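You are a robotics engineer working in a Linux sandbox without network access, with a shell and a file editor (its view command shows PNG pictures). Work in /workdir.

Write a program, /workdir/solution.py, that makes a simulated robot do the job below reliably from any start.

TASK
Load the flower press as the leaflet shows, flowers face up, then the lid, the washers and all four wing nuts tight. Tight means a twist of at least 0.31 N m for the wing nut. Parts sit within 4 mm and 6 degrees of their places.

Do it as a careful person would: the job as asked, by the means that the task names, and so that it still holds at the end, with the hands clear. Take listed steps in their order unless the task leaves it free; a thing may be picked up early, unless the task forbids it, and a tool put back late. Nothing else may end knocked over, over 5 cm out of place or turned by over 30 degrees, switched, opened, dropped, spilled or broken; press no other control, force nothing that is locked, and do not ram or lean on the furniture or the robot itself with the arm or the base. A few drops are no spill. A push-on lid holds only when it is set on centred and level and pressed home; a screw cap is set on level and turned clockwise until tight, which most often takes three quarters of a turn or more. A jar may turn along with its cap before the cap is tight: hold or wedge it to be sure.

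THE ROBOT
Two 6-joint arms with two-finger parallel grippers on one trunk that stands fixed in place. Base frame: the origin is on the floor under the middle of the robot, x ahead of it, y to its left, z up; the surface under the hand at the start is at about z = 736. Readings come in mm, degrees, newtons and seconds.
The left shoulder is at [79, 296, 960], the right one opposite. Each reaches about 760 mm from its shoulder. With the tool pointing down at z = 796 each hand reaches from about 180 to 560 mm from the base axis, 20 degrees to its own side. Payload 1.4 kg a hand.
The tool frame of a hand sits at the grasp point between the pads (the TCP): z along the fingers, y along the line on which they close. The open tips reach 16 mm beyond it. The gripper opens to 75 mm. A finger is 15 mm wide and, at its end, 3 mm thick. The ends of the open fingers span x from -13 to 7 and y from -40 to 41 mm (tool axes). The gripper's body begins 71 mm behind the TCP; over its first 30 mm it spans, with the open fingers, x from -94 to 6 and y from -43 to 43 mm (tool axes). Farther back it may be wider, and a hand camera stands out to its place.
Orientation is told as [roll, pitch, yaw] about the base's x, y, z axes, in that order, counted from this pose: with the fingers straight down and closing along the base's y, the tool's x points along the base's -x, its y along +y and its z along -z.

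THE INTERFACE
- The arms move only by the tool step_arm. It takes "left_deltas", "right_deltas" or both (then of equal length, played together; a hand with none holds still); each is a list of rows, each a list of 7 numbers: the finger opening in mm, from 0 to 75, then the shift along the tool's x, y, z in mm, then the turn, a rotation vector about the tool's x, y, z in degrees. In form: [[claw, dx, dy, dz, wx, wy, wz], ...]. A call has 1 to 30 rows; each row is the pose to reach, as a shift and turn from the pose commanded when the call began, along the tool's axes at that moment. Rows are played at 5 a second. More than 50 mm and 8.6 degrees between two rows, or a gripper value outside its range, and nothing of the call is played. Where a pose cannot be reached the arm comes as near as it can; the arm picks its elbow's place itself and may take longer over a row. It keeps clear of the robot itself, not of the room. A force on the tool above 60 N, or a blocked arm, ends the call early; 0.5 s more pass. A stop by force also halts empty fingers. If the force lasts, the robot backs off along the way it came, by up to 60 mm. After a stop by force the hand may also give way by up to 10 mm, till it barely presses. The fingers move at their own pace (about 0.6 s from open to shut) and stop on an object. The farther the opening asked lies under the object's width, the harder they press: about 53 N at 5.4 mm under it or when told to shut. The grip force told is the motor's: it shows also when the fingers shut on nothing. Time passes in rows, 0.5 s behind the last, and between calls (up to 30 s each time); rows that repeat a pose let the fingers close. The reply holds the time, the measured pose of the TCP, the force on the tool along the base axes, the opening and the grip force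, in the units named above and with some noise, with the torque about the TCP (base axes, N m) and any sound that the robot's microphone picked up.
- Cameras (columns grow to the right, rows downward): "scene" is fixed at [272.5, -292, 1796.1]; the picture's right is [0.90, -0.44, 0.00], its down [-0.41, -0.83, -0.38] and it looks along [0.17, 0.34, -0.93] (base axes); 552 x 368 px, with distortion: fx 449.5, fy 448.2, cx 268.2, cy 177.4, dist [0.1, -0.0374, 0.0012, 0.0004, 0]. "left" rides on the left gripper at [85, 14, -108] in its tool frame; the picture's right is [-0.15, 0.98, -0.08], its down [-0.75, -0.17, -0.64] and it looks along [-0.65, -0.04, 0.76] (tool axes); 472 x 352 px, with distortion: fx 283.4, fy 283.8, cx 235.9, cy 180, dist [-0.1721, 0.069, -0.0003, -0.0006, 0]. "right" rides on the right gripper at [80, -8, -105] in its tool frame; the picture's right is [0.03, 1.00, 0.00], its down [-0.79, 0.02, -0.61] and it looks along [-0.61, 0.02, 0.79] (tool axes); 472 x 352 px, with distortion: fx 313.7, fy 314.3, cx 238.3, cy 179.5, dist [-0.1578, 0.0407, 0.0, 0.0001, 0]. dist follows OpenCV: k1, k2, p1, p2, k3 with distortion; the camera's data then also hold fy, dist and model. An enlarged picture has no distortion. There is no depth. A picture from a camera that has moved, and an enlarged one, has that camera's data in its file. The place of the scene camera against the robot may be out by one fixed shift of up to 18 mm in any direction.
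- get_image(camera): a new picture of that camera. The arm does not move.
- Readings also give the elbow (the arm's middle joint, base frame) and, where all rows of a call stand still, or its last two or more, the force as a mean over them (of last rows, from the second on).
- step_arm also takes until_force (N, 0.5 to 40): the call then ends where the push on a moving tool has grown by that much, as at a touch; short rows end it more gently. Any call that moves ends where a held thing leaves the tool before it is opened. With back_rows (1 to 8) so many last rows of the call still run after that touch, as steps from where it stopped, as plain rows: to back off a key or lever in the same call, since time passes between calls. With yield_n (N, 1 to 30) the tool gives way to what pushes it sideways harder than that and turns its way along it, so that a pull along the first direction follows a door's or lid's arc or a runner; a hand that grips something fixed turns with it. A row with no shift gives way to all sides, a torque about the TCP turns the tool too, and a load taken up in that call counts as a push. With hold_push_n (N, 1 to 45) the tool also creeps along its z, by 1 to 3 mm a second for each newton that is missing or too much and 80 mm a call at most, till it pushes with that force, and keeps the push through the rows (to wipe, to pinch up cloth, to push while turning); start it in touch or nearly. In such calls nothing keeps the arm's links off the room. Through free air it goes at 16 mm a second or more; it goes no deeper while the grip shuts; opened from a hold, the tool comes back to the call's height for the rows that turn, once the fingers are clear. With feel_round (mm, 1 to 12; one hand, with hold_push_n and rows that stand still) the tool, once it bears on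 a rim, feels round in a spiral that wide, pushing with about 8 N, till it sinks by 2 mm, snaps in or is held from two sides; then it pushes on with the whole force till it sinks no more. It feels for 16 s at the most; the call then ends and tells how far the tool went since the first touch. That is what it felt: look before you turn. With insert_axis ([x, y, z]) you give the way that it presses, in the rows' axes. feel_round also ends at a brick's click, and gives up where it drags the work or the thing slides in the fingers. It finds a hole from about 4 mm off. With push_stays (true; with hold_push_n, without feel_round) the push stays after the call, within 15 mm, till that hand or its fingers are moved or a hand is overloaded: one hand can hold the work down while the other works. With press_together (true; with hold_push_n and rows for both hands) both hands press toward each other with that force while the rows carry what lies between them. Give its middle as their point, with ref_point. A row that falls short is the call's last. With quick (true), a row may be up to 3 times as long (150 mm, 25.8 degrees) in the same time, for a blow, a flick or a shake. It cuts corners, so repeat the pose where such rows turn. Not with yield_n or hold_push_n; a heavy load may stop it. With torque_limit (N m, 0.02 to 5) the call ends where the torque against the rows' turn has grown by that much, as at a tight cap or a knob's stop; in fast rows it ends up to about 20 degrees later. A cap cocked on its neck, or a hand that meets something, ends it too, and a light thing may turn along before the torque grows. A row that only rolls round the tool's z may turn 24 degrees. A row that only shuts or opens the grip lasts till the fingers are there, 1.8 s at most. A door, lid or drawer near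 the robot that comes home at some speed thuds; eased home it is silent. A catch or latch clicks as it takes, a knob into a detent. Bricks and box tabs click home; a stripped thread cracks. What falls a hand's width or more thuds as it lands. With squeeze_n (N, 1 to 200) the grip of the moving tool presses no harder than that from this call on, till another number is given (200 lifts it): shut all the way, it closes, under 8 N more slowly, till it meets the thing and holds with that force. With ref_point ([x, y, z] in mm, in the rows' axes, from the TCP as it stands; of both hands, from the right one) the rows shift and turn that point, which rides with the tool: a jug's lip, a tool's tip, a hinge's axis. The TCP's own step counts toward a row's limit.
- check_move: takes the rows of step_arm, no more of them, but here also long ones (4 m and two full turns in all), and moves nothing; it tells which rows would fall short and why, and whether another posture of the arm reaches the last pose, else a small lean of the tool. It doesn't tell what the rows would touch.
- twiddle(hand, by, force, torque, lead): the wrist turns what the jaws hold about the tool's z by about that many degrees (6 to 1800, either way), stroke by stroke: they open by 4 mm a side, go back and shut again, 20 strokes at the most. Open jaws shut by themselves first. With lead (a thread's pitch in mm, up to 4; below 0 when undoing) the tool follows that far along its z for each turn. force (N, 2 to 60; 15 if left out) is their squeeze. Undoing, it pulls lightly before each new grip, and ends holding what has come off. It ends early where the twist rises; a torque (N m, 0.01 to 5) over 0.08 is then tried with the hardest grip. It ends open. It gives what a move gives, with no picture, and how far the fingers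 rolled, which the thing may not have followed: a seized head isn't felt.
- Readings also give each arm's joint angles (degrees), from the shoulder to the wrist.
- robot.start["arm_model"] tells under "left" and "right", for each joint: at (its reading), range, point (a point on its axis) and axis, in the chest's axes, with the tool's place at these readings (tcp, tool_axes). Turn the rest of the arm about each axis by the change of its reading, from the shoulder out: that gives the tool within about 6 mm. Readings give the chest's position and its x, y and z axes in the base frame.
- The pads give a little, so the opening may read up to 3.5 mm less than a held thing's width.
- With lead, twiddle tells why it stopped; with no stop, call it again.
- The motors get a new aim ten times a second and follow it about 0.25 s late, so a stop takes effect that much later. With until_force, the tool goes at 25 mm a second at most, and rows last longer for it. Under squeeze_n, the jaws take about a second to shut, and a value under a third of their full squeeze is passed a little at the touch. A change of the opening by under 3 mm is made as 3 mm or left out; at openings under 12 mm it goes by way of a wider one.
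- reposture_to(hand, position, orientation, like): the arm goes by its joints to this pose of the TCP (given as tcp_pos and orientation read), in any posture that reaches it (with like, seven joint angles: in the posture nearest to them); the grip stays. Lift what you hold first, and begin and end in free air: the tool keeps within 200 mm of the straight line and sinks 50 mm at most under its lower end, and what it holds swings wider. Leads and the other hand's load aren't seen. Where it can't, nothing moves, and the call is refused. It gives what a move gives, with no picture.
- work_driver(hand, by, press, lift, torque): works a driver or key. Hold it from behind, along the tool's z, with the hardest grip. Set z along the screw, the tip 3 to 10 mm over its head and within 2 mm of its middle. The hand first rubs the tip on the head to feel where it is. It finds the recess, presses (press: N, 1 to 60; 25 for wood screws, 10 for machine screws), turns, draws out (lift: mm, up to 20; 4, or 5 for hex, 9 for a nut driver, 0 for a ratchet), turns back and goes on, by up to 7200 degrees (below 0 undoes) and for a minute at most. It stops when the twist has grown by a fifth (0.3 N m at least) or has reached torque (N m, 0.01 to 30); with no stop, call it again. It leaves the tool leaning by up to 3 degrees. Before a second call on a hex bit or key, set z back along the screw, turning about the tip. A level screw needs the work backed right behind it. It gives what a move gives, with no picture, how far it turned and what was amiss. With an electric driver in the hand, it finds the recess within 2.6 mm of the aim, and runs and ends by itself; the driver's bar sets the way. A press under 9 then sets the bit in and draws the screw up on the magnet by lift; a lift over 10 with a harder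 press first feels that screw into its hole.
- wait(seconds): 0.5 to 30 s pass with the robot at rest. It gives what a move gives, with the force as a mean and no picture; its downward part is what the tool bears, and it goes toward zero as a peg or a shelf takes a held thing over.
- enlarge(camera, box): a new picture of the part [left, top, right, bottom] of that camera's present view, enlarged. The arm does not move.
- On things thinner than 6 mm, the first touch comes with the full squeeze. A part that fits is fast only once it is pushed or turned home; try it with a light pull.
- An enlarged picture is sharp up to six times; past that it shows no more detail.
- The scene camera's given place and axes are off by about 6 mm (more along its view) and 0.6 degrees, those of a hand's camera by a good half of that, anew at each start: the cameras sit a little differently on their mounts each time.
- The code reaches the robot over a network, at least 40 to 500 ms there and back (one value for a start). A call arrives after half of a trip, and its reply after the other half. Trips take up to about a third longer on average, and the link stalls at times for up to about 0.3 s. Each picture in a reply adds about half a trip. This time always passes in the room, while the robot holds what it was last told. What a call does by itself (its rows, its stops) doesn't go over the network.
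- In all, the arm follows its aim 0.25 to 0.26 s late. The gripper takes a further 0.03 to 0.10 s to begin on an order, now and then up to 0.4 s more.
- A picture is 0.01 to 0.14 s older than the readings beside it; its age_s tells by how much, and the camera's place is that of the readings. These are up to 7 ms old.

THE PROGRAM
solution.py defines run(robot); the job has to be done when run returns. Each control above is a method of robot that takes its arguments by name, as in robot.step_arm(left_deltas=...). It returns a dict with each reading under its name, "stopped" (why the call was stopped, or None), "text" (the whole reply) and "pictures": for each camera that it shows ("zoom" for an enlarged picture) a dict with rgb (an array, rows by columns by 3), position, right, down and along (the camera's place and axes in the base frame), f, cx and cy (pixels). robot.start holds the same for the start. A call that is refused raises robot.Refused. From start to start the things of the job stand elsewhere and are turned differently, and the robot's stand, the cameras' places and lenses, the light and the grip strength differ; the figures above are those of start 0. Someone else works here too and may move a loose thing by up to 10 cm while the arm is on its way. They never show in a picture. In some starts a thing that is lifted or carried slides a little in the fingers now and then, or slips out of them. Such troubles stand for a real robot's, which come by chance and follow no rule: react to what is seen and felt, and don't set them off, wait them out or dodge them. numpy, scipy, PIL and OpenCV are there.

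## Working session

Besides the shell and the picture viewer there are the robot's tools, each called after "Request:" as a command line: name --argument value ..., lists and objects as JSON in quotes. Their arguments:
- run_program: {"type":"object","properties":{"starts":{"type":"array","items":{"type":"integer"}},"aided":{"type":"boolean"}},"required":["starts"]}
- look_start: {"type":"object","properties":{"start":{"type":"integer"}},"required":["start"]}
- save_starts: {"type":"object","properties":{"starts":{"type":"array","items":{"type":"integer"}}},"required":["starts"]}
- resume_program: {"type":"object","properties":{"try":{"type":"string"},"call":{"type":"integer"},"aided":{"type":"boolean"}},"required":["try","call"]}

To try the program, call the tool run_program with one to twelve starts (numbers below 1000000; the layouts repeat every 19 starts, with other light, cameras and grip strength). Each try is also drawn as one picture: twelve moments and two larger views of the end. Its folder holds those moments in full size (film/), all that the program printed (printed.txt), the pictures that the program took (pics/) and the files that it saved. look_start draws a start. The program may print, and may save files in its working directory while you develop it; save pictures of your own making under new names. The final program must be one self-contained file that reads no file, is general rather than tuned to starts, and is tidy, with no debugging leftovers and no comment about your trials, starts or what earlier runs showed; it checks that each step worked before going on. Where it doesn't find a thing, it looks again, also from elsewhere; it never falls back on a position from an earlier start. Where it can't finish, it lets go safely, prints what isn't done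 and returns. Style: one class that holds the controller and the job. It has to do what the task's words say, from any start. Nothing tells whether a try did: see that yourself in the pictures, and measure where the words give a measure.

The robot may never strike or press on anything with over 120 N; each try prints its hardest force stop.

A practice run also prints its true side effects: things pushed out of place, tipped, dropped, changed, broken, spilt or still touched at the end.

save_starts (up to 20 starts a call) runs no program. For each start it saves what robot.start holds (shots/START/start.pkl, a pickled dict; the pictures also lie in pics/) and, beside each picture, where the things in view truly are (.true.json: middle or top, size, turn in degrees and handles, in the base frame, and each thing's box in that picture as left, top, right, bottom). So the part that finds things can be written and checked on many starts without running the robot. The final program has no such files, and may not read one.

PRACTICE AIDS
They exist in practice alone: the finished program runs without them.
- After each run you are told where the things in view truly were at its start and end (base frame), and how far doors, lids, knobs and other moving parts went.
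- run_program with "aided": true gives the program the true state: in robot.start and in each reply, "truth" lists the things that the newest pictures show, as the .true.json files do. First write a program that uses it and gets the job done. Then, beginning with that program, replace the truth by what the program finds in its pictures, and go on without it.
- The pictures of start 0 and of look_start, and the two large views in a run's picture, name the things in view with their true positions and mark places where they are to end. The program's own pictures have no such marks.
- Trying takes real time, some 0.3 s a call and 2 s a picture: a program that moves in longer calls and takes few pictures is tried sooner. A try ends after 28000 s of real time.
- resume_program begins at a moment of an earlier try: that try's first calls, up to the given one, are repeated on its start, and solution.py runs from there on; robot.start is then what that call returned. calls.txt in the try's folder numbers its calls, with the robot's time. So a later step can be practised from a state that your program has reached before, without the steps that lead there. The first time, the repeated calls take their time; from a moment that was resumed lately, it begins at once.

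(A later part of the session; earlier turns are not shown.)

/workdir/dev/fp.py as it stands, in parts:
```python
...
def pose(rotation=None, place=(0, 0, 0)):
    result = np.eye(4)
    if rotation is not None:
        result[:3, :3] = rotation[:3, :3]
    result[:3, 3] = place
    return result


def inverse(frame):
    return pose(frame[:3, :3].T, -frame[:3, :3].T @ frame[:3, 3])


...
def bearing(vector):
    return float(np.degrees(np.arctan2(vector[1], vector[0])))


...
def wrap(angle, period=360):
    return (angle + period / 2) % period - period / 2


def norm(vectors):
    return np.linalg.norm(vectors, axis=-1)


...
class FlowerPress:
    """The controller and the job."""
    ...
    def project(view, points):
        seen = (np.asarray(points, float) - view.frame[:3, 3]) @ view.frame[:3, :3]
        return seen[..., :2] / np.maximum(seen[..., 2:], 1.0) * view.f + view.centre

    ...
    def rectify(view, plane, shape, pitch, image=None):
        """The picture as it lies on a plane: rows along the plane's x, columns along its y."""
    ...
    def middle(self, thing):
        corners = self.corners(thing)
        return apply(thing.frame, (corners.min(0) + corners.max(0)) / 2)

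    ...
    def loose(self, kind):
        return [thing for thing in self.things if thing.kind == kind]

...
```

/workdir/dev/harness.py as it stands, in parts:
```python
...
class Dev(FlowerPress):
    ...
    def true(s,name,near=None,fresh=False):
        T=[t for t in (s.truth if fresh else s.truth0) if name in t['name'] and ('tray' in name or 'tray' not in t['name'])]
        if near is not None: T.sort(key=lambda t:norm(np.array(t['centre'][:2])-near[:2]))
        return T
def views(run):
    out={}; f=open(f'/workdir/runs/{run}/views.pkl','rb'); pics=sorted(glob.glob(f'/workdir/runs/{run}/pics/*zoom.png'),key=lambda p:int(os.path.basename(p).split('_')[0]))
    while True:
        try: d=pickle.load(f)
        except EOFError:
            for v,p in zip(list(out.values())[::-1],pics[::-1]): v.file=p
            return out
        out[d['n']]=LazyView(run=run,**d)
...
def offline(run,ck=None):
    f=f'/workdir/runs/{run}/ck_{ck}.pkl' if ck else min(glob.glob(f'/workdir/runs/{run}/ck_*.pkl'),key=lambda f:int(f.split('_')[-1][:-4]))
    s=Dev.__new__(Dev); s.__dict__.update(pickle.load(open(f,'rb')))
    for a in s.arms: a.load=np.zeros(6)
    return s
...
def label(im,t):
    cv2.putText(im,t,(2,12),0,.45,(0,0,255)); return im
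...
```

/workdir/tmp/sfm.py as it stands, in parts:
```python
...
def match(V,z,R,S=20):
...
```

View /workdir/runs/029_start0/film.png

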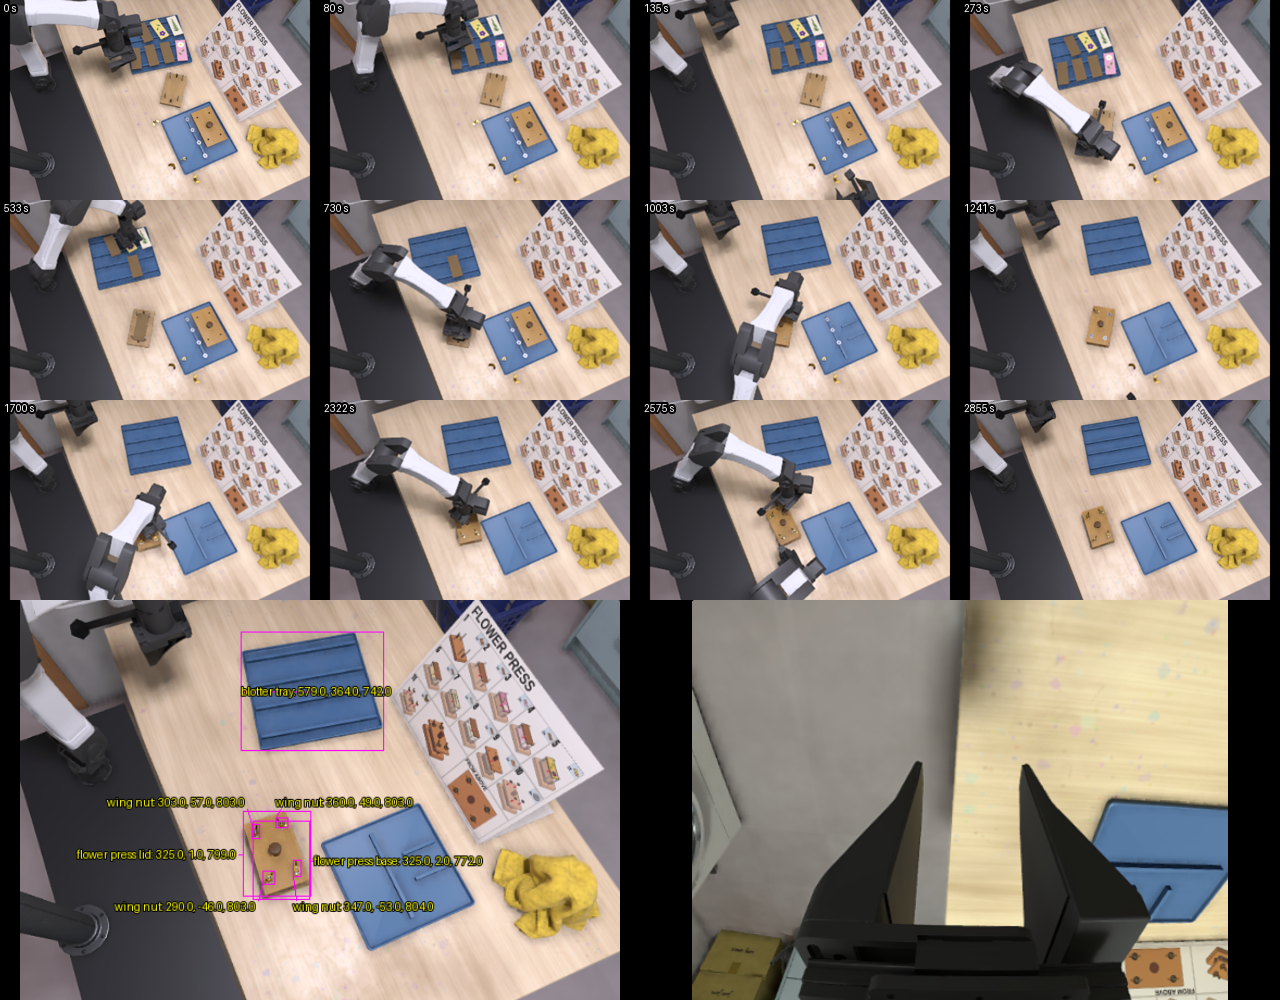

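```bash
cd /workdir && awk '/CK run_down/{c++} c>=4' runs/029_start0/log.txt | cut -c1-170 | tail -n +114 | head -70
```

```text
   nut 0.93 [-51.77 -28.02  59.46] -178.8 press [338.64   5.88 735.92] 101.4 1912
  hub 13.2 103 1917
   turned 58 [15.28 -1.76  0.29  0.49 -3.1  -3.66] 13.2 [-5.7  -1.1  -0.4   0.05 -0.1   0.44] [390.93  86.14]
      T [([335.0, 14.0, 801.0], -95.0), ([359.0, -40.0, 804.0], 69.0)] -0.0
   turned 43 [11.08 -1.11  0.06  0.48 -2.18 -2.95] 12.6 [-8.1  -2.9  -1.2   0.11 -0.15  0.74] [392.75  85.38]
      T [([340.0, 13.0, 803.0], -95.0), ([364.0, -40.0, 804.0], 69.0)] -0.32
   spot base 0.25 0.90 [332.99  17.5  776.11] 86 0
   nut 0.94 [-51.97 -28.23  59.48] -17.1 press [332.99  17.5  736.05] 86.3 1928
   nut 0.93 [-51.78 -28.21  59.35] -16.6 press [334.76  16.1  735.76] 85.9 1932
CK tighten 1933 t=2718 real=4866
grasp base [334.76  16.1  775.82] ('left', [(0, 0, 67), 165, 0, 0, 0], 45, '2.8')
   spot base 0.23 0.91 [333.32  15.86 776.79] 86 0
   settled [-0.17 -0.31  0.34  0.07 -0.55  0.17] [ 51.57  39.64  88.23  52.2   89.31 -55.68]
   settled [ 0.18 -0.09  0.36  0.07 -0.55  0.27] [ 51.57  39.64  88.23  52.2   89.31 -55.68]
  seized 24.4 [-0.01  0.09 -0.52 -0.08  0.6  -0.21]
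   spot base 0.48 0.85 [332.29   2.   776.35] 99 0
   nut 0.91 [-51.54  30.02  59.95] -152.1 press [333.07   1.91 736.78] 99.1 1955
  hub 12.9 127 1957
   turned 82 [ 0.4  -1.08  0.04 -0.03 -0.06 -0.91] 12.9 [ 0.5   0.5  -0.3   0.02  0.14  0.09] [379.94  85.11]
      T [([333.0, 0.0, 799.0], -81.0), ([312.0, -55.0, 804.0], -97.0)] -0.0
   turned 40 [ 0.49 -0.32  0.61 -0.02 -0.24 -0.73] 12.9 [-0.2  -0.3  -2.    0.14  0.08  0.03] [379.94  85.11]
      T [([333.0, -1.0, 799.0], -81.0), ([312.0, -55.0, 804.0], -139.0)] -0.0
   turned -5 [ 0.37 -0.85  0.52 -0.1  -0.28 -1.03] 12.9 [ 0.7  -0.4  -1.5   0.26 -0.02  0.05] [379.94  85.11]
      T [([333.0, 0.0, 800.0], -81.0), ([312.0, -55.0, 804.0], 176.0)] -0.0
   turned -50 [ 1.01 -0.65  0.38 -0.15 -0.27 -1.  ] 12.9 [ 0.5   0.2  -0.9   0.25 -0.12  0.08] [379.94  85.11]
      T [([332.0, 0.0, 800.0], -81.0), ([311.0, -55.0, 804.0], 131.0)] -0.0
   turned -72 [ 0.71 -0.5   0.44 -0.06 -0.38 -0.88] 12.9 [-0.6  -0.4   0.    0.14 -0.22  0.  ] [379.94  85.11]
      T [([332.0, 0.0, 800.0], -82.0), ([310.0, -54.0, 804.0], 110.0)] -0.0
   nut 0.91 [-51.41  29.98  59.47] -168.6 press [331.91   2.57 736.06] 98.1 1973
  hub 12.9 109 1975
   turned 64 [-0.34 -0.35 -0.1  -0.03 -0.31 -1.16] 12.9 [-0.4  -2.    0.    0.01  0.12  0.06] [379.86  84.83]
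      T [([332.0, 0.0, 799.0], -82.0), ([310.0, -54.0, 804.0], 67.0)] -0.0
   turned 20 [ 2.17 -1.54  0.06 -0.08 -0.66 -1.74] 12.9 [ 0.5  -0.1  -0.8   0.14 -0.07  0.16] [380.3   84.75]
      T [([333.0, 0.0, 800.0], -86.0), ([307.0, -53.0, 804.0], 23.0)] -0.0
   turned -17 [ 4.81 -2.81  0.23 -0.45 -0.72 -2.49] 12.9 [-0.7   0.6   0.    0.31 -0.17  0.2 ] [382.41  85.69]
      T [([332.0, 0.0, 800.0], -89.0), ([304.0, -51.0, 804.0], -13.0)] -0.0
   turned -51 [10.88 -3.37 -0.04 -0.76 -1.71 -3.  ] 12.9 [-2.5  -0.6   2.5   0.38 -0.35  0.09] [383.03  85.61]
      T [([329.0, -1.0, 800.0], -92.0), ([297.0, -50.0, 804.0], -44.0)] -0.0
   turned -72 [12.64 -3.27 -0.25 -0.62 -2.2  -3.9 ] 12.9 [-0.4   2.1   0.3   0.32 -0.16  0.28] [383.54  85.51]
      T [([328.0, -1.0, 800.0], -94.0), ([295.0, -50.0, 804.0], -64.0)] -0.0
   spot base 0.30 0.90 [324.85   2.46 776.05] 88 0
   nut 0.91 [-51.4   30.02  59.18] -150.2 press [324.85   2.46 736.  ] 88.1 1991
   nut 0.91 [-51.59  29.85  59.21] -150.1 press [325.68   1.63 736.06] 87.9 1995
  hub 13.2 118 1999
   turned 91 [ 2.58 -1.23  0.27 -0.13 -0.58 -1.52] 13.2 [-3.2   0.   -1.4  -0.04  0.08  0.31] [383.24  75.14]
      T [([325.0, 1.0, 799.0], -96.0), ([291.0, -47.0, 803.0], -86.0)] -0.16000000000000003
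   turned 66 [ 4.13 -2.18  0.34 -0.23 -0.76 -1.91] 13.2 [-2.1   1.2  -0.2  -0.01  0.1   0.34] [383.49  75.08]
      T [([325.0, 1.0, 799.0], -97.0), ([290.0, -46.0, 803.0], -110.0)] -0.16000000000000003
   turned 43 [ 5.74 -3.66  0.1  -0.59 -0.97 -2.3 ] 13.2 [-3.9   0.4  -1.4   0.05  0.01  0.41] [384.21  74.93]
      T [([325.0, 2.0, 800.0], -98.0), ([289.0, -45.0, 804.0], -132.0)] -0.16000000000000003
   turned 27 [ 5.7  -4.36  0.47 -0.52 -1.2  -1.67] 13.2 [-2.5   2.2   0.5   0.11  0.01  0.43] [384.06  74.84]
      T [([325.0, 2.0, 800.0], -98.0), ([289.0, -44.0, 804.0], -149.0)] -0.29
   turned 11 [ 7.01 -5.47  0.55 -0.68 -1.42 -1.84] 12.9 [-1.3   3.1  -0.6   0.09  0.03  0.51] [383.95  74.76]
      T [([324.0, 2.0, 799.0], -98.0), ([288.0, -44.0, 803.0], -158.0)] -0.29
   turned 3 [ 4.04 -4.27  1.04 -0.77 -1.08 -1.4 ] 12.3 [-2.2   2.5  -0.5  -0.25  0.07  0.68] [383.7   74.81]
      T [([325.0, 1.0, 799.0], -97.0), ([290.0, -46.0, 803.0], -157.0)] -0.39
   nut 0.90 [-50.63  29.39  58.93] -60.9 press [324.36   4.88 736.26] 83.6 2019
   nut 0.91 [-51.21  29.65  59.03] -59.7 press [326.96   3.   736.29] 82.9 2022
CK tighten 2023 t=2845 real=5244
CK STEP fasten 2024 t=2846 real=5245
SUCCESS
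```

```bash
cd /workdir && cat > tmp/tw.py <<'EOF'
import sys,re
for run in sys.argv[1:]:
    print('==',run); line=''
    on=False
    for l in open(f'/workdir/runs/{run}/log.txt'):
        if l.startswith('  hub'): on=True
        m=re.match(r'   nut [\d.]+ \[(.*?)\] (\S+) press \[(.*?)\] (\S+) (\d+)',l)
        if m: z=m[1].split()[2]; py=m[4]; pp=[round(float(x)) for x in m[3].split()[:2]]; n=m[5]
        if not on: continue
        if m: line+=f'\n  z={z} p={pp},{py} n={n}'
        elif l.startswith('  hub'): line+=' hub '+l.split()[1]+' @'+l.split()[2]
        elif l.startswith('   turned'):
            g=re.findall(r'\[(.*?)\]',l); o=re.search(r'\] ([\d.]+) \[',l)[1]
            line+=' %s:%s'%(l.split()[1],g[1].split()[5])
        elif l.startswith('CK'): line+='\n'+l.strip()
        elif l.startswith('grasp base'): line+=' DRAG'
        elif 'no nut' in l or 'no tip' in l or l.startswith('  ['): line+=' '+l.strip()[:100]
    print(line)
EOF
python3 tmp/tw.py 029_start9 029_start10 | cut -c1-200
```

```text
== 029_start9
 hub 12.4 @-28 -76:0.05
  z=66.85 p=[359, -11],108.5 n=1194 hub 12.4 @105 -76:0.09
  z=66.33 p=[360, -13],106.6 n=1204 hub 12.4 @105 -76:0.06
  z=65.82 p=[360, -14],105.4 n=1212 hub 12.4 @104 -76:0.08
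  z=65.29 p=[361, -16],103.3 n=1220 hub 12.4 @104 -76:0.
  z=64.78 p=[363, -17],100.6 n=1230 hub 12.4 @104 -77:0.09
  z=64.29 p=[368, -16],91.6 n=1238 hub 12.4 @104 -77:0.08
  z=63.81 p=[371, -17],86.5 n=1248 hub 12.2 @104 -77:0.07
  z=63.25 p=[372, -19],85.1 n=1258 hub 12.4 @104 -78:0.08
  z=62.77 p=[375, -20],78.6 n=1266 hub 12.2 @103 -78:0.05
  z=62.19 p=[376, -22],77.3 n=1273 hub 12.1 @103 -78:0.06
  z=61.74 p=[377, -25],72.7 n=1282 hub 12.5 @103 -79:0.05
  z=61.43 p=[377, -25],70.9 n=1290 hub 12.4 @102 -79:0.1
  z=60.93 p=[377, -25],68.7 n=1298 hub 12.2 @102 -79:0.07
  z=60.37 p=[377, -25],67.6 n=1306 hub 12.2 @102 -79:0.05
  z=59.78 p=[377, -27],66.9 n=1314
CK run_down 1315 t=1985 real=2868 DRAG
  z=66.79 p=[363, -11],109.0 n=1335 hub 12.4 @3 -73:0.09
  z=66.71 p=[361, -11],106.6 n=1343 hub 12.4 @108 -73:0.06
  z=66.28 p=[359, -12],104.5 n=1351 hub 12.4 @108 -73:0.11
  z=65.75 p=[358, -13],103.2 n=1359 hub 12.2 @109 -73:0.09
  z=65.24 p=[358, -14],103.1 n=1367 hub 12.2 @109 -73:0.08
  z=64.69 p=[356, -14],99.9 n=1375 hub 12.4 @109 -73:0.07
  z=64.2 p=[358, -17],94.2 n=1384 hub 12.4 @108 -73:0.08
  z=63.68 p=[357, -18],93.7 n=1392 hub 12.4 @109 -74:0.04
  z=63.21 p=[356, -17],91.8 n=1401 hub 12.2 @108 -73:0.04
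  z=62.67 p=[355, -18],90.8 n=1409 hub 12.4 @108 -73:0.03
  z=61.97 p=[354, -19],88.8 n=1417 hub 12.4 @109 -73:0.06
  z=61.59 p=[354, -19],87.7 n=1425 hub 12.2 @108 -70:0.05
  z=61.27 p=[352, -20],85.3 n=1433 hub 12.1 @111 -70:0.05
  z=60.65 p=[352, -20],83.6 n=1441 hub 12.2 @112 -70:0.05
  z=60.19 p=[351, -21],82.8 n=1449
CK run_down 1450 t=2238 real=3305 DRAG
  z=66.79 p=[364, -11],108.7 n=1471 hub 12.0 @2 -160:0.01 DRAG
  z=66.57 p=[358, -19],108.6 n=1504 hub 11.5 @32 -161:0.04 DRAG
  z=66.11 p=[351, -25],108.7 n=1539
  z=66.15 p=[351, -24],108.8 n=1542 hub 12.4 @-92 -162:0.05
  z=65.92 p=[341, -28],97.8 n=1549 hub 12.4 @19 -162:0.05 DRAG
  z=65.61 p=[351, -25],108.6 n=1580
  z=65.55 p=[350, -25],108.5 n=1583 hub 12.2 @55 -162:0.05
  z=64.75 p=[345, -25],104.4 n=1591 hub 12.1 @20 -162:0.05
  z=64.35 p=[326, -34],84.7 n=1598
  z=63.95 p=[328, -33],85.0 n=1601 hub 11.8 @7 -162:0.09 DRAG
  z=63.76 p=[356, -19],110.1 n=1632 hub 15.6 @46
  z=63.96 p=[355, -20],110.1 n=1639 hub 11.8 @50 -161:0.06
  z=63.31 p=[335, -29],87.0 n=1647
  z=63.41 p=[335, -30],87.0 n=1650 hub 12.7 @37 -161:0.
  z=62.88 p=[318, -29],70.5 n=1660
  z=62.79 p=[319, -28],70.8 n=1663 hub 12.0 @11 -163:0.06
  z=62.23 p=[308, -26],59.4 n=1670 hub 12.4 @28 -163:0.04
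  z=61.79 p=[297, -21],51.2 n=1677 hub 12.4 @19 -161:0.1
  z=61.53 p=[282, -15],37.2 n=1685
  z=61.51 p=[283, -14],37.4 n=1688 hub 12.1 @14 -163:0.04 no nut 0.58 DRAG
  z=61.12 p=[358, -11],108.2 n=1724 hub 11.8 @-86 -160:0.07
  z=60.98 p=[341, -19],88.3 n=1731 hub 11.6 @17 -160:0.04
  z=60.36 p=[330, -18],76.1 n=1738 hub 12.0 @26 -160:0.08
  z=59.94 p=[327, -16],74.5 n=1746
CK run_down 1747 t=2826 real=4396 DRAG
  z=67.01 p=[363, -18],108.7 n=1772 hub 12.0 @17 -154:0.07
  z=66.6 p=[364, -16],111.2 n=1780 hub 11.9 @27 -154:0.07
  z=66.02 p=[367, -13],112.2 n=1790 hub 12.1 @27 -154:0.08
  z=65.49 p=[370, -9],113.7 n=1797 hub 12.1 @28 -154:0.07
  z=64.97 p=[373, -5],115.4 n=1804 hub 12.4 @29 -153:0.07
  z=64.41 p=[377, 0],118.2 n=1812 hub 12.2 @29 -152:0.02
  z=63.76 p=[378, 3],120.0 n=1820 hub 12.4 @29 -151:0.08
  z=63.49 p=[381, 8],121.4 n=1827 hub 12.2 @31 -151:0.04
  z=62.76 p=[384, 13],123.9 n=1835 hub 12.1 @30 -150:0.05
  z=62.17 p=[384, 17],122.2 n=1842 hub 12.2 @31 -150:0.06
  z=61.77 p=[384, 20],119.7 n=1849 hub 12.4 @32 -149:0.04
  z=61.36 p=[386, 25],119.6 n=1857 hub 12.1 @33 -149:0.09
  z=60.88 p=[386, 28],117.0 n=1864 hub 12.2 @33 -148:0.08
  z=60.37 p=[386, 31],117.2 n=1871 hub 12.2 @34 -148:0.11
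  z=59.9 p=[388, 35],117.5 n=1878
CK run_down 1879 t=3083 real=4847 DRAG
  z=59.95 p=[366, 1],110.5 n=1901
  z=59.86 p=[366, 1],110.7 n=1904 hub 12.2 @-108 -153:0.03 -158:0.06
  z=59.82 p=[364, 0],109.6 n=1915 hub 12.2 @21 -24:0.16 -61:0.18 -96:0.25 -126:0.27 -154:0.3 -158:0.2
  z=59.48 p=[364, -1],108.5 n=1937 hub 12.2 @23 -11:0.32 -35:0.3 -60:0.29 -87:0.42 -103:0.74
  z=58.98 p=[374, -5],98.1 n=1957
  z=59. p=[373, -7],97.7 n=1960
CK tighten 1961 t=3209 real=5297 DRAG
  z=59.85 p=[359, -4],110.5 n=1987 hub 12.1 @27 -18:0.08 -61:0.07 -105:0.09 -147:0.17 -153:0.19
  z=59.5 p=[359, -4],107.2 n=2005 hub 12.4 @28 -7:0.26 -35:0.25 -65:0.33 -88:0.39
CK fail 2017 t=3307 real=5623
== 029_start10
 hub 13.2 @107 -76:0.04
  z=64.87 p=[359, -14],106.0 n=1354 hub 12.8 @103 -76:0.05
  z=64.3 p=[361, -16],104.0 n=1362 hub 13.2 @104 -76:0.06
  z=63.86 p=[366, -19],98.4 n=1370 hub 12.8 @104 -77:0.09
  z=63.4 p=[369, -21],96.3 n=1378 hub 12.8 @103 -77:0.08
  z=62.91 p=[374, -22],88.4 n=1388 hub 12.8 @102 -78:0.09
  z=62.36 p=[380, -24],80.3 n=1396 hub 12.8 @102 -79:0.06
  z=61.94 p=[383, -26],74.7 n=1404 hub 12.8 @102 -79:0.06
  z=61.54 p=[386, -31],70.6 n=1413 hub 12.4 @101 -80:0.07
  z=61. p=[390, -35],65.8 n=1422 hub 12.8 @101 -81:0.1
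  z=60.46 p=[392, -38],61.1 n=1430 hub 13.2 @100 -81:0.05
  z=60. p=[394, -39],57.6 n=1438
CK run_down 1439 t=2542 real=3366 DRAG
  z=65.23 p=[361, -13],108.2 n=1460 hub 12.8 @3 -76:0.07
  z=65.14 p=[359, -14],106.2 n=1468 hub 12.8 @104 -76:0.07
  z=64.6 p=[362, -17],103.9 n=1476 hub 12.8 @105 -76:0.04
  z=64.05 p=[363, -23],99.5 n=1484 hub 12.8 @105 -77:0.06
  z=63.6 p=[363, -25],98.6 n=1492 hub 12.8 @104 -75:0.05
  z=63.18 p=[369, -32],89.2 n=1500 hub 12.8 @106 -75:0.07
  z=62.59 p=[370, -37],85.9 n=1508 hub 12.8 @106 -76:0.06
  z=62.11 p=[365, -40],86.6 n=1516 hub 12.8 @106 -77:0.07
  z=61.68 p=[366, -42],85.3 n=1524 hub 13.2 @104 -77:0.05
  z=61.27 p=[370, -51],78.0 n=1532 hub 12.8 @105 -77:0.09
  z=60.73 p=[376, -63],65.9 n=1540 hub 12.8 @105 -78:0.08
  z=60.26 p=[376, -67],62.0 n=1548
CK run_down 1549 t=2775 real=3782 DRAG
  z=65.29 p=[361, -14],107.5 n=1571 hub 12.8 @0 -163:0.07 no nut 0.53 DRAG
  z=64.84 p=[359, -21],107.6 n=1604
  z=64.88 p=[358, -21],107.5 n=1607
  z=64.89 p=[359, -22],107.7 n=1610
  z=64.97 p=[358, -21],107.6 n=1613 hub 12.4 @51 -164:0.12
  z=64.13 p=[358, -22],106.7 n=1621 hub 12.8 @16 -164:0.05
  z=63.85 p=[351, -26],98.7 n=1630 hub 12.8 @17 -164:0.05
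  z=63.23 p=[350, -26],98.8 n=1638 hub 12.4 @17 -165:0.05
  z=62.82 p=[343, -30],90.9 n=1646 hub 12.8 @16 -165:0.11
  z=62.09 p=[343, -30],90.7 n=1654 hub 12.8 @16 -163:0.1
  z=61.7 p=[343, -30],89.0 n=1663 hub 12.8 @18 -163:0.1
  z=61.36 p=[343, -30],88.5 n=1671 hub 12.8 @18 -163:0.1
  z=60.92 p=[344, -29],87.6 n=1679 hub 12.8 @18 -163:0.09
  z=60.28 p=[344, -29],87.3 n=1687
CK run_down 1688 t=3068 real=4303 DRAG
  z=65.52 p=[360, -21],108.5 n=1712 hub 12.8 @18 -155:0.07
  z=64.96 p=[362, -20],108.5 n=1721 hub 12.4 @26 -155:0.05
  z=64.39 p=[363, -19],106.7 n=1729 hub 12.4 @27 -155:0.1
  z=64.03 p=[364, -18],105.6 n=1737 hub 12.4 @27 -154:0.05
  z=63.53 p=[364, -16],104.4 n=1745 hub 12.4 @27 -154:0.07
  z=63.05 p=[365, -16],103.0 n=1753 hub 12.8 @27 -154:0.06
  z=62.55 p=[366, -15],101.6 n=1761 hub 12.8 @27 -154:0.06
  z=61.93 p=[367, -13],101.2 n=1770 hub 12.8 @27 -154:0.04
  z=61.56 p=[367, -10],100.3 n=1780 hub 12.8 @28 -154:0.08
  z=61.08 p=[368, -9],99.5 n=1788 hub 12.8 @28 -153:0.07
  z=60.55 p=[368, -7],98.7 n=1797 hub 12.8 @28 -153:0.08
  z=59.98 p=[369, -5],97.2 n=1807
CK run_down 1808 t=3320 real=4721 DRAG
  z=60.38 p=[360, -5],108.8 n=1830 hub 12.8 @40 -5:0.03 -50:0.06 -95:0.1 -136:0.05 -163:0.1
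  z=59.88 p=[358, -5],106.8 n=1850 hub 12.8 @19 -23:0.04 -68:0.07 -112:0.22 -144:0.21 -163:0.2
  z=59.26 p=[360, -5],104.5 n=1870 hub 12.8 @19 -14:0.26 -43:0.28 -70:0.33 -93:0.32 -117:0.36 -138:0.5 -148:0.85
  z=59.2 p=[363, -9],96.3 n=1896
  z=59.15 p=[363, -9],96.3 n=1900
CK tighten 1901 t=3492 real=5334 DRAG
  z=59.91 p=[360, -9],108.8 n=1923 hub 12.0 @40 -5:0.06 -50:0.06 -94:0.09 -137:0.15 -154:0.08
  z=59.5 p=[361, -11],104.9 n=1943
CK fail 1947 t=3586 real=5611
```

```bash
cd /workdir && python3 tmp/tw.py 029_start0 | cut -c1-200; python3 - <<'EOF'
import sys; sys.path.insert(0,'/workdir/dev')
from harness import *
V=views('029_start0')
for n in (1932,2022):
    for t in V[n].truth:
        if 'nut' in t['name'] or 'lid' in t['name'] or 'washer' in t['name']: print(n,t)
EOF
```

```text
== 029_start0
 hub 13.2 @-8 -80:0.08
  z=64.55 p=[342, -9],96.5 n=1261 hub 12.9 @101 -80:0.08
  z=64.19 p=[343, -11],95.1 n=1268 hub 13.2 @101 -80:0.05
  z=63.6 p=[344, -13],91.1 n=1277 hub 12.9 @101 -80:0.06
  z=63.01 p=[345, -15],89.6 n=1284 hub 13.4 @100 -81:0.08
  z=62.5 p=[346, -16],87.8 n=1292 hub 13.2 @99 -81:0.05
  z=61.85 p=[347, -18],83.5 n=1299 hub 12.9 @100 -81:0.1
  z=61.54 p=[349, -20],79.7 n=1307 hub 12.6 @100 -82:0.09
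  z=61.22 p=[350, -21],75.5 n=1317 hub 12.9 @100 -82:0.1
  z=60.61 p=[350, -21],74.2 n=1325 hub 12.9 @99 -82:0.08
  z=60.2 p=[349, -21],73.7 n=1333
CK run_down 1334 t=1746 real=2615 DRAG
  z=63.37 p=[342, -11],97.7 n=1355 hub 12.9 @7 -74:0.11
  z=64.27 p=[339, -11],95.8 n=1362 hub 12.9 @107 -74:0.06
  z=64.08 p=[339, -11],95.5 n=1369 hub 12.9 @107 -74:0.07
  z=63.58 p=[338, -11],94.5 n=1379 hub 12.9 @108 -74:0.05
  z=63.03 p=[338, -10],92.0 n=1387 hub 12.9 @108 -74:0.08
  z=62.36 p=[335, -9],90.0 n=1396 hub 12.9 @108 -74:0.06
  z=61.85 p=[333, -9],88.1 n=1404 hub 13.2 @108 -73:0.06
  z=61.46 p=[332, -8],87.0 n=1412 hub 12.9 @109 -73:0.11
  z=61.12 p=[332, -7],84.6 n=1419 hub 12.9 @109 -73:0.09
  z=60.59 p=[329, -6],82.6 n=1429 hub 12.9 @108 -73:0.09
  z=60.02 p=[328, -5],81.3 n=1436
CK run_down 1437 t=1918 real=2933 DRAG
  z=64.54 p=[341, -13],97.7 n=1460 hub 12.9 @-9 -165:0.09 DRAG
  z=64.28 p=[339, -32],97.4 n=1495
  z=64.32 p=[339, -30],97.5 n=1498 hub 13.2 @54 -167:0.11
  z=63.8 p=[339, -29],94.5 n=1506 hub 13.2 @14 -167:0.08
  z=63.34 p=[340, -28],91.3 n=1514 hub 13.2 @15 -167:0.07
  z=62.73 p=[339, -27],89.1 n=1523 hub 12.9 @15 -164:0.09
  z=62.14 p=[340, -27],87.8 n=1532 hub 12.9 @19 -164:0.08
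  z=61.69 p=[341, -26],87.4 n=1541 hub 13.2 @17 -163:0.07
  z=61.31 p=[341, -25],86.3 n=1550 hub 12.9 @19 -163:0.1
  z=60.69 p=[341, -25],84.7 n=1558 hub 13.2 @17 -163:0.09
  z=60.25 p=[339, -24],81.1 n=1568
CK run_down 1569 t=2145 real=3338 DRAG
  z=64.73 p=[345, -15],97.6 n=1590 hub 12.9 @-10 -156:0.03
  z=64.82 p=[344, -15],97.5 n=1598 hub 12.9 @25 -156:0.08
  z=64.16 p=[344, -13],92.5 n=1608 hub 13.2 @26 -156:0.08
  z=63.83 p=[347, -11],90.5 n=1616 hub 12.9 @26 -156:0.1
  z=63.25 p=[349, -9],87.7 n=1626 hub 12.9 @25 -155:0.1
  z=62.55 p=[352, -7],85.4 n=1634 hub 13.2 @27 -155:0.08
  z=62.13 p=[354, -7],83.5 n=1644 hub 12.9 @26 -154:0.07
  z=61.81 p=[358, -6],82.4 n=1652 hub 12.9 @27 -154:0.04
  z=61.9 p=[357, -6],79.8 n=1660 hub 4.5 @28
  z=61.43 p=[361, -4],79.4 n=1666 hub 12.6 @27 -154:0.06
  z=60.67 p=[365, -3],77.3 n=1674 hub 12.9 @28 -153:0.1
  z=60.25 p=[366, 0],71.5 n=1682
CK run_down 1683 t=2342 real=3681 DRAG
  z=60.36 p=[345, -7],98.6 n=1706 hub 12.6 @35 -10:0.02 -55:0.05 -100:0.06 -145:0.04 -164:0.12
  z=59.8 p=[346, -7],96.7 n=1725 hub 12.9 @18 -22:0.05 -67:0.08 -110:0.07 -154:0.17 -164:0.2
  z=59.27 p=[349, -5],93.8 n=1744 hub 12.9 @18 -15:0.17 -51:0.21 -84:0.24 -114:0.27 -142:0.42 -158:0.77
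  z=59.27 p=[353, -9],87.8 n=1767
  z=59.17 p=[353, -9],87.6 n=1771
CK tighten 1772 t=2474 real=4143 DRAG
  z=60.19 p=[339, -1],100.5 n=1796 hub 12.9 @56 11:0.08 -32:0.07 -76:0.04 -121:0.04 -155:0.1
  z=59.79 p=[342, 0],98.7 n=1814 hub 12.9 @26 -15:0.09 -58:0.1 -99:0.18 -135:0.19 -155:0.25
  z=59.33 p=[349, 1],90.8 n=1835
  z=59.23 p=[349, 1],90.9 n=1839 hub 12.9 @27 -2:0.31 -27:0.35 -49:0.37 -69:0.46 -81:0.66
  z=58.87 p=[351, 1],88.3 n=1860
  z=58.93 p=[351, 0],88.1 n=1863
CK tighten 1864 t=2607 real=4603 DRAG
  z=59.95 p=[338, 6],99.8 n=1892 hub 13.2 @125 80:0.02 35:0.08 -8:0.06 -53:0.07 -78:0.06
  z=59.46 p=[339, 6],101.4 n=1912 hub 13.2 @103 58:0.44 43:0.74
  z=59.48 p=[333, 18],86.3 n=1928
  z=59.35 p=[335, 16],85.9 n=1932
CK tighten 1933 t=2718 real=4866 DRAG
  z=59.95 p=[333, 2],99.1 n=1955 hub 12.9 @127 82:0.09 40:0.03 -5:0.05 -50:0.08 -72:0.
  z=59.47 p=[332, 3],98.1 n=1973 hub 12.9 @109 64:0.06 20:0.16 -17:0.2 -51:0.09 -72:0.28
  z=59.18 p=[325, 2],88.1 n=1991
  z=59.21 p=[326, 2],87.9 n=1995 hub 13.2 @118 91:0.31 66:0.34 43:0.41 27:0.43 11:0.51 3:0.68
  z=58.93 p=[324, 5],83.6 n=2019
  z=59.03 p=[327, 3],82.9 n=2022
CK tighten 2023 t=2845 real=5244
CK STEP fasten 2024 t=2846 real=5245
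1932 {'name': 'flower press lid', 'centre': [334.0, 14.0, 799.0], 'size': [159.0, 95.0, 34.0], 'yaw': -94.0, 'tilt': 0, 'foot_top_z': [782.0, 817.0]}
1932 {'name': 'thick washer', 'centre': [300.0, -34.0, 793.0], 'size': [18.0, 18.0, 3.0], 'yaw': 26.0, 'tilt': 0, 'foot_top_z': [792.0, 795.0]}
1932 {'name': 'thick washer', 'centre': [367.0, 63.0, 793.0], 'size': [18.0, 18.0, 3.0], 'yaw': -11.0, 'tilt': 0, 'foot_top_z': [791.0, 794.0]}
1932 {'name': 'thick washer', 'centre': [358.0, -39.0, 793.0], 'size': [18.0, 18.0, 3.0], 'yaw': -161.0, 'tilt': 0, 'foot_top_z': [792.0, 795.0]}
1932 {'name': 'thick washer', 'centre': [309.0, 68.0, 793.0], 'size': [18.0, 18.0, 3.0], 'yaw': 1.0, 'tilt': 0, 'foot_top_z': [791.0, 794.0]}
1932 {'name': 'wing nut', 'centre': [358.0, -40.0, 804.0], 'size': [32.0, 15.0, 18.0], 'yaw': 70.0, 'tilt': 0, 'foot_top_z': [795.0, 813.0]}
1932 {'name': 'wing nut', 'centre': [367.0, 63.0, 803.0], 'size': [32.0, 15.0, 18.0], 'yaw': 119.0, 'tilt': 0, 'foot_top_z': [794.0, 812.0]}
1932 {'name': 'wing nut', 'centre': [301.0, -35.0, 804.0], 'size': [32.0, 15.0, 18.0], 'yaw': -66.0, 'tilt': 0, 'foot_top_z': [795.0, 813.0]}
2022 {'name': 'flower press lid', 'centre': [325.0, 1.0, 799.0], 'size': [159.0, 95.0, 34.0], 'yaw': -97.0, 'tilt': 0, 'foot_top_z': [782.0, 816.0]}
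2022 {'name': 'thick washer', 'centre': [291.0, -46.0, 793.0], 'size': [18.0, 18.0, 3.0], 'yaw': 23.0, 'tilt': 0, 'foot_top_z': [791.0, 794.0]}
2022 {'name': 'thick washer', 'centre': [361.0, 48.0, 793.0], 'size': [18.0, 18.0, 3.0], 'yaw': -13.0, 'tilt': 0, 'foot_top_z': [791.0, 794.0]}
2022 {'name': 'thick washer', 'centre': [348.0, -54.0, 793.0], 'size': [18.0, 18.0, 3.0], 'yaw': -164.0, 'tilt': 0, 'foot_top_z': [791.0, 795.0]}
2022 {'name': 'thick washer', 'centre': [304.0, 56.0, 793.0], 'size': [18.0, 18.0, 3.0], 'yaw': -2.0, 'tilt': 0, 'foot_top_z': [791.0, 794.0]}
2022 {'name': 'wing nut', 'centre': [347.0, -53.0, 804.0], 'size': [32.0, 15.0, 18.0], 'yaw': 67.0, 'tilt': 0, 'foot_top_z': [795.0, 813.0]}
2022 {'name': 'wing nut', 'centre': [361.0, 49.0, 803.0], 'size': [32.0, 15.0, 18.0], 'yaw': 117.0, 'tilt': 0, 'foot_top_z': [794.0, 812.0]}
2022 {'name': 'wing nut', 'centre': [290.0, -46.0, 803.0], 'size': [32.0, 15.0, 18.0], 'yaw': -157.0, 'tilt': 0, 'foot_top_z': [794.0, 812.0]}
```

```bash
cd /workdir
awk '/CK spacer 554/{c=1} c' runs/029_start15/log.txt | cut -c1-170 | head -50; echo ======; awk '/CK spacer 490/{c=1} c' runs/029_start17/log.txt | cut -c1-170 | head -40
```

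```text
CK spacer 554 t=762 real=1222
Traceback (most recent call last):
  File "/workdir/dev/harness.py", line 44, in job
    for f in [s.calibrate,s.get_to_know,s.arrange,s.load_cards,s.close_press,s.fasten][first:last]: f(); s.mark('STEP '+f.__name__)
                                                                                                    ~^^
  File "/workdir/dev/fp.py", line 2005, in load_cards
    self.install("card", (0, 0, self.BOARD + number * self.CARD), face)
    ~~~~~~~~~~~~^^^^^^^^^^^^^^^^^^^^^^^^^^^^^^^^^^^^^^^^^^^^^^^^^^^^^^^
  File "/workdir/dev/fp.py", line 1664, in install
    arm = self.fetch(kind, face, lambda *how: best_seat(*how)[0])
  File "/workdir/dev/fp.py", line 1472, in fetch
    raise RuntimeError(f"no {face or kind} could be {'picked up' if choice else 'found'}")
RuntimeError: no pansy could be found
CK fail 692 t=963 real=1442
======
CK spacer 490 t=835 real=1234
grasp card [408.91 386.04 764.8 ] ('left', [(0, 0, -4.5), 180, -13, 5, 0], 68, '1.1')
   spot card 0.73 0.97 [408.22 387.76 765.58] -108 0
   spot card 0.82 0.93 [407.9  387.99 765.2 ] 72 0
grasp card [456.68 245.23 764.57] ('left', [(0, 0, -4.5), 180, -13, 5, 0], 68, '1.1')
   spot card 0.69 0.95 [454.72 245.71 765.87] -110 0
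   spot card 0.52 0.67 [460.74 261.86 765.46] -110 0
   spot card 0.48 0.73 [449.31 231.06 765.43] -110 0
   spot card 0.24 0.33 [462.46 244.45 764.93] -102 0
   spot card 0.22 0.34 [465.73 259.17 764.78] -100 0
   spot card 0.19 0.32 [444.82 251.06 765.08] -123 0
   spot card 0.69 0.93 [455.12 243.82 765.4 ] -111 0
grasp card [407.9  387.99 765.2 ] ('left', [(0, 0, -2), 180, -13, 5, 0], 68, '3.6')
   spot card 0.77 0.97 [408.13 387.15 765.5 ] -108 0
   spot card 0.76 0.93 [408.59 387.37 765.18] 72 0
grasp card [455.12 243.82 765.4 ] ('left', [(0, 0, -4.5), 0, -13, 5, 0], 68, '1.8')
   spot card 0.69 0.94 [454.47 244.4  765.72] -111 0
   spot card 0.28 0.69 [450.69 234.35 765.41] -111 0
   spot card 0.27 0.35 [460.32 240.96 765.  ] -120 0
   spot card 0.24 0.30 [461.69 233.71 765.04] -98 0
   spot card 0.22 0.43 [450.33 235.5  765.06] 173 0
   spot card 0.21 0.38 [440.12 261.4  764.9 ] 169 0
   spot card 0.65 0.93 [455.17 244.89 765.42] -111 0
grasp card [408.59 387.37 765.18] ('left', [(0, 0, -4.5), 180, -13, 5, 0], 68, '4.1')
   spot card 0.81 0.97 [408.23 387.13 765.47] -108 0
   spot card 0.76 0.93 [408.69 387.72 765.18] 72 0
grasp card [455.17 244.89 765.42] ('left', [(0, 0, -2), 180, -13, 5, 0], 68, '3.6')
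   spot card 0.66 0.95 [454.74 246.09 765.87] -110 0
   spot card 0.41 0.69 [460.31 261.04 765.51] -110 0
   spot card 0.39 0.71 [449.2  231.07 765.54] -110 0
   spot card 0.26 0.32 [462.83 244.2  764.95] -101 0
   spot card 0.23 0.33 [465.45 259.4  764.79] -100 0
   spot card 0.20 0.30 [444.67 250.83 764.99] -124 0
   spot card 0.67 0.92 [455.13 243.8  765.46] -111 0
grasp card [408.69 387.72 765.18] ('left', [(0, 0, -4.5), 180, -13, 5, -3], 68, '4.1')
   spot card 0.73 0.98 [407.86 387.26 765.36] -108 0
   spot card 0.78 0.93 [408.32 387.78 765.3 ] 72 0
grasp card [455.13 243.8  765.46] ('left', [(0, 0, -4.5), 180, -13, 5, 0], 68, '4.1')
   spot card 0.67 0.93 [454.56 245.92 766.04] -110 0
   spot card 0.47 0.70 [449.12 231.05 765.5 ] -110 0
```

```bash
cd /workdir && head -40 runs/029_start15/log.txt | cut -c1-170; for k in 0 7 9 10 11 12 13 14 15 16 17 18; do echo -n "$k: "; grep "CK" runs/029_start$k/log.txt | grep -v "run_down\|tighten" | awk '{n=($2=="STEP")?$4:$3; printf "%s:%d ", substr(($2=="STEP")?$3:$2,1,3), n-p; p=n}'; echo; done
```

```text
28 3494 [0.38 1.03] 735.4423140968887
20 4097 [0.23 0.66] 734.8244574392189
8 4986 [0.24 0.63] 735.0159938032479
3 4778 [0.23 0.62] 734.9237342750167
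[-1.92  0.66  0.26  1.72 -2.6  -1.28  0.33  2.39 -1.48  0.13 -0.93 -2.1  -0.48  0.38  0.4  -0.17 -0.39]
[ 0.29  0.36  0.53 -1.44 -2.82  0.83 -0.33 -2.39  1.64 -0.19 -0.7  -2.1  -0.75  4.37 -0.28  0.49 -0.38]
8
[0.18 0.06 0.09 0.08 0.03 0.2  1.39 1.07 1.09 0.03 0.04 0.41 0.1  0.24 0.03 0.12 0.16 1.09]
CK STEP calibrate 92 t=137 real=262
leaflet 0.8102662563323975 [0.3  0.   0.03] [0.12 0.19 0.42]
   spot lid 0.70 0.95 [ 646.83 -144.95  764.79] 101 0
   spot card 0.84 0.88 [580.26 440.62 750.37] 87 0
   spot card 0.77 0.96 [507.85 443.59 750.3 ] 80 0
   spot card 0.72 0.91 [503.83 299.07 750.37] 82 0
   spot card 0.72 0.90 [431.78 302.58 750.15] 82 0
   spot card 0.70 0.91 [577.23 299.58 750.46] 94 0
   spot card 0.83 0.91 [656.49 435.52 750.41] 79 0
   spot card 0.74 0.67 [657.96 297.55 750.29] 99 0
   spot base 0.59 0.91 [543.57 103.55 770.99] 72 0
   spot nut 0.49 0.73 [362.13 -28.81 743.72] -49 1
   spot nut 0.56 0.90 [ 390.02 -284.81  743.59] 60 1
   spot nut 0.44 0.90 [ 452.44 -196.96  747.03] -68 1
   spot nut 0.44 0.84 [ 476.7  -135.64  747.11] 53 1
CK STEP get_to_know 176 t=278 real=428
site [340. -10.] 55.0
grasp tray [543.76 368.96 741.67] ('left', [(np.float64(-144.57143934293134), 70, 5), 90, 0, 0, 0], 26, '3.0')
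   settled [ 0.59  0.53  0.54  0.23 -0.36  0.13] [-26.52  42.21 100.6   35.7   92.92  60.11]
   settled [ 0.46  0.47  0.49  0.23 -0.36 -0.03] [-26.52  42.21 100.6   35.7   92.92  60.11]
  seized 3.6 [-0.85 -0.71 -0.49 -0.23  0.36  0.14]
grasp nut [362.13 -28.81 743.72] ('right', [(0, 0, 6.5), 180, 14, 0, 0], 18, '5.3')
   spot nut 0.56 0.92 [361.13 -28.55 743.73] -48 1
   settled [-0.26  0.17 -0.28 -0.03 -0.27  0.16] [ 50.27  45.43  93.5   41.88  92.1  -82.37]
   settled [ 0.18 -0.08 -0.46  0.13 -0.4   0.14] [ 50.23  45.39  93.57  42.19  92.08 -82.31]
  seized 2.3 [ 0.16  0.26  0.66 -0.19  0.45  0.03]
   held 0.95 1 [-0.11 -0.02  0.27  0.1   0.03 -0.1 ] 2.3
  berth 0 0.0 0 (2.8, array([ 336.09, -393.9 ,  758.7 ]), -105.07483233995092)
   spot nut 0.43 0.91 [ 340.   -379.2   743.55] 76 1
grasp base [543.57 103.55 770.99] ('right', [(-52, 0, 54), 0, 0, 30, 0], 75, '9.3')
   spot base 0.62 0.87 [541.93 104.67 771.21] 72 0
   settled [-0.04 -0.35 -1.24 -0.58 -0.06  0.05] [ 34.37  69.36  37.15  48.86  74.1  -33.69]
0: cal:5 get:84 arr:95 spa:61 dai:62 spa:67 pan:89 spa:79 fer:73 spa:56 loa:25 lid:44 was:81 was:38 was:37 was:35 clo:1 nut:48 nut:74 nut:83 nut:95 fas:792 
7: cal:92 get:84 arr:89 spa:66 dai:50 spa:56 pan:56 spa:52 fer:42 spa:52 loa:25 lid:81 was:83 was:39 was:41 fai:352 
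9: cal:92 get:84 arr:92 spa:56 dai:57 spa:57 fer:48 spa:49 pan:45 spa:49 loa:25 lid:50 was:168 was:34 was:40 was:63 clo:1 nut:42 nut:34 nut:35 nut:41 fai:855 
10: cal:92 get:84 arr:67 spa:64 dai:56 spa:54 pan:60 spa:64 fer:52 spa:65 loa:28 lid:51 was:170 was:36 was:36 was:72 clo:1 nut:38 nut:36 nut:135 nut:61 fai:625 
11: cal:92 get:102 arr:69 spa:64 dai:62 spa:68 pan:84 spa:62 fer:87 spa:56 loa:28 lid:52 was:178 was:38 was:53 was:219 clo:1 nut:35 nut:59 nut:68 nut:33 fai:616 
12: cal:92 get:86 arr:90 spa:59 dai:56 spa:48 pan:54 spa:52 fer:61 spa:74 loa:27 lid:64 was:75 was:38 was:37 was:47 clo:1 nut:33 nut:48 nut:47 nut:139 fai:116 
13: cal:92 get:84 arr:156 spa:58 dai:54 spa:56 pan:58 spa:68 fer:64 spa:78 loa:29 lid:57 was:91 was:42 was:57 fai:437 
14: cal:92 get:84 arr:139 spa:156 dai:154 spa:75 fer:123 spa:142 pan:90 spa:114 loa:85 lid:214 was:240 was:95 fai:390 
15: cal:92 get:84 arr:91 spa:65 dai:56 spa:52 fer:53 spa:61 fai:138 
16: cal:92 get:90 arr:88 spa:57 dai:54 spa:58 fer:66 spa:75 pan:56 spa:145 loa:28 lid:52 was:104 fai:473 
17: cal:92 get:84 arr:131 spa:62 dai:67 spa:54 fai:121 
18: cal:92 get:84 arr:88 spa:49 dai:54 spa:58 fer:60 spa:75 pan:56 spa:75 loa:26 lid:51 was:93 was:42 was:41 was:36 clo:1 nut:38 nut:43 nut:43 nut:45 fai:42 
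```

```bash
cd /workdir && cat > tmp/t4.py <<'EOF'
import sys; sys.path.insert(0,'/workdir/dev')
from harness import *
import re
rows=[]; data=[]
for run in sorted(glob.glob('runs/028_*')+glob.glob('runs/029_*')):
    run=run[5:]
    ck=[int(l.split()[3]) for l in open(f'runs/{run}/log.txt') if l.startswith('CK STEP get_to_know')][0]
    s=offline(run,ck); V=views(run)
    ims=[]; out=[]
    for name in ('daisy','pansy','fern','spacer'):
        t=s.true(name)[0]; c=min(s.loose('card'),key=lambda c:norm(c.frame[:2,3]-t['centre'][:2]))
        out.append('%s->%s %d'%(name,c.face,wrap(bearing(c.frame[:,0])-t['yaw'])))
        vs=[v for n,v in V.items() if ck-70<n<ck and v.tool is not None and v.f>330 and norm(s.project(v,s.middle(c))-[236,176])<70 and (inverse(v.frame)@c.frame)[2,3]>0]
        for v in (vs+vs)[:2]:
            ims.append(FlowerPress.rectify(v,c.frame@pose(None,[-65,-30,4]),(130,60),1.0)[...,::-1])
    print(run,out,len(ims))
    im=np.hstack(ims); im=np.pad(im,((0,0),(0,490-im.shape[1]),(0,0))); rows.append(label(np.ascontiguousarray(im),run))
while len(rows)%3: rows.append(rows[0]*0)
cv2.imwrite('tmp/s.png',np.vstack([np.hstack(rows[i:i+3]) for i in range(0,len(rows),3)]))
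EOF
python3 tmp/t4.py
```

```text
028_start0 ['daisy->daisy 0', 'pansy->pansy 0', 'fern->fern 0', 'spacer->spacer -179'] 8
028_start1 ['daisy->daisy 1', 'pansy->pansy 1', 'fern->fern 2', 'spacer->spacer 1'] 8
028_start2 ['daisy->daisy 2', 'pansy->pansy 1', 'fern->fern 2', 'spacer->spacer 2'] 8
028_start3 ['daisy->daisy 0', 'pansy->pansy -1', 'fern->fern 0', 'spacer->spacer -1'] 8
028_start4 ['daisy->daisy 0', 'pansy->pansy 1', 'fern->fern 0', 'spacer->spacer -179'] 8
028_start5 ['daisy->daisy 0', 'pansy->pansy 0', 'fern->fern 0', 'spacer->spacer -179'] 8
028_start6 ['daisy->daisy 0', 'pansy->pansy 0', 'fern->fern 0', 'spacer->spacer 0'] 8
028_start8 ['daisy->daisy 0', 'pansy->pansy -1', 'fern->fern -1', 'spacer->spacer 0'] 8
029_start0 ['daisy->daisy 0', 'pansy->pansy 0', 'fern->fern 0', 'spacer->spacer -179'] 8
029_start10 ['daisy->daisy 0', 'pansy->pansy 0', 'fern->fern 0', 'spacer->spacer -178'] 8
029_start11 ['daisy->daisy -1', 'pansy->pansy 0', 'fern->fern 0', 'spacer->spacer 178'] 8
029_start12 ['daisy->daisy 0', 'pansy->pansy 0', 'fern->fern 0', 'spacer->spacer 0'] 8
029_start13 ['daisy->daisy 0', 'pansy->pansy 0', 'fern->fern 0', 'spacer->spacer -179'] 8
029_start14 ['daisy->daisy 0', 'pansy->pansy 0', 'fern->fern 0', 'spacer->spacer -179'] 8
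029_start15 ['daisy->daisy 1', 'pansy->fern -178', 'fern->fern 1', 'spacer->spacer 0'] 8
029_start16 ['daisy->daisy 1', 'pansy->pansy 2', 'fern->fern 1', 'spacer->spacer 1'] 8
029_start17 ['daisy->daisy 0', 'pansy->fern 179', 'fern->fern 0', 'spacer->spacer 178'] 8
029_start18 ['daisy->daisy 1', 'pansy->pansy 1', 'fern->fern 1', 'spacer->spacer 1'] 8
029_start7 ['daisy->daisy 0', 'pansy->pansy 0', 'fern->fern 0', 'spacer->spacer -1'] 8
029_start9 ['daisy->daisy 0', 'pansy->pansy 0', 'fern->fern 0', 'spacer->spacer 179'] 8
```

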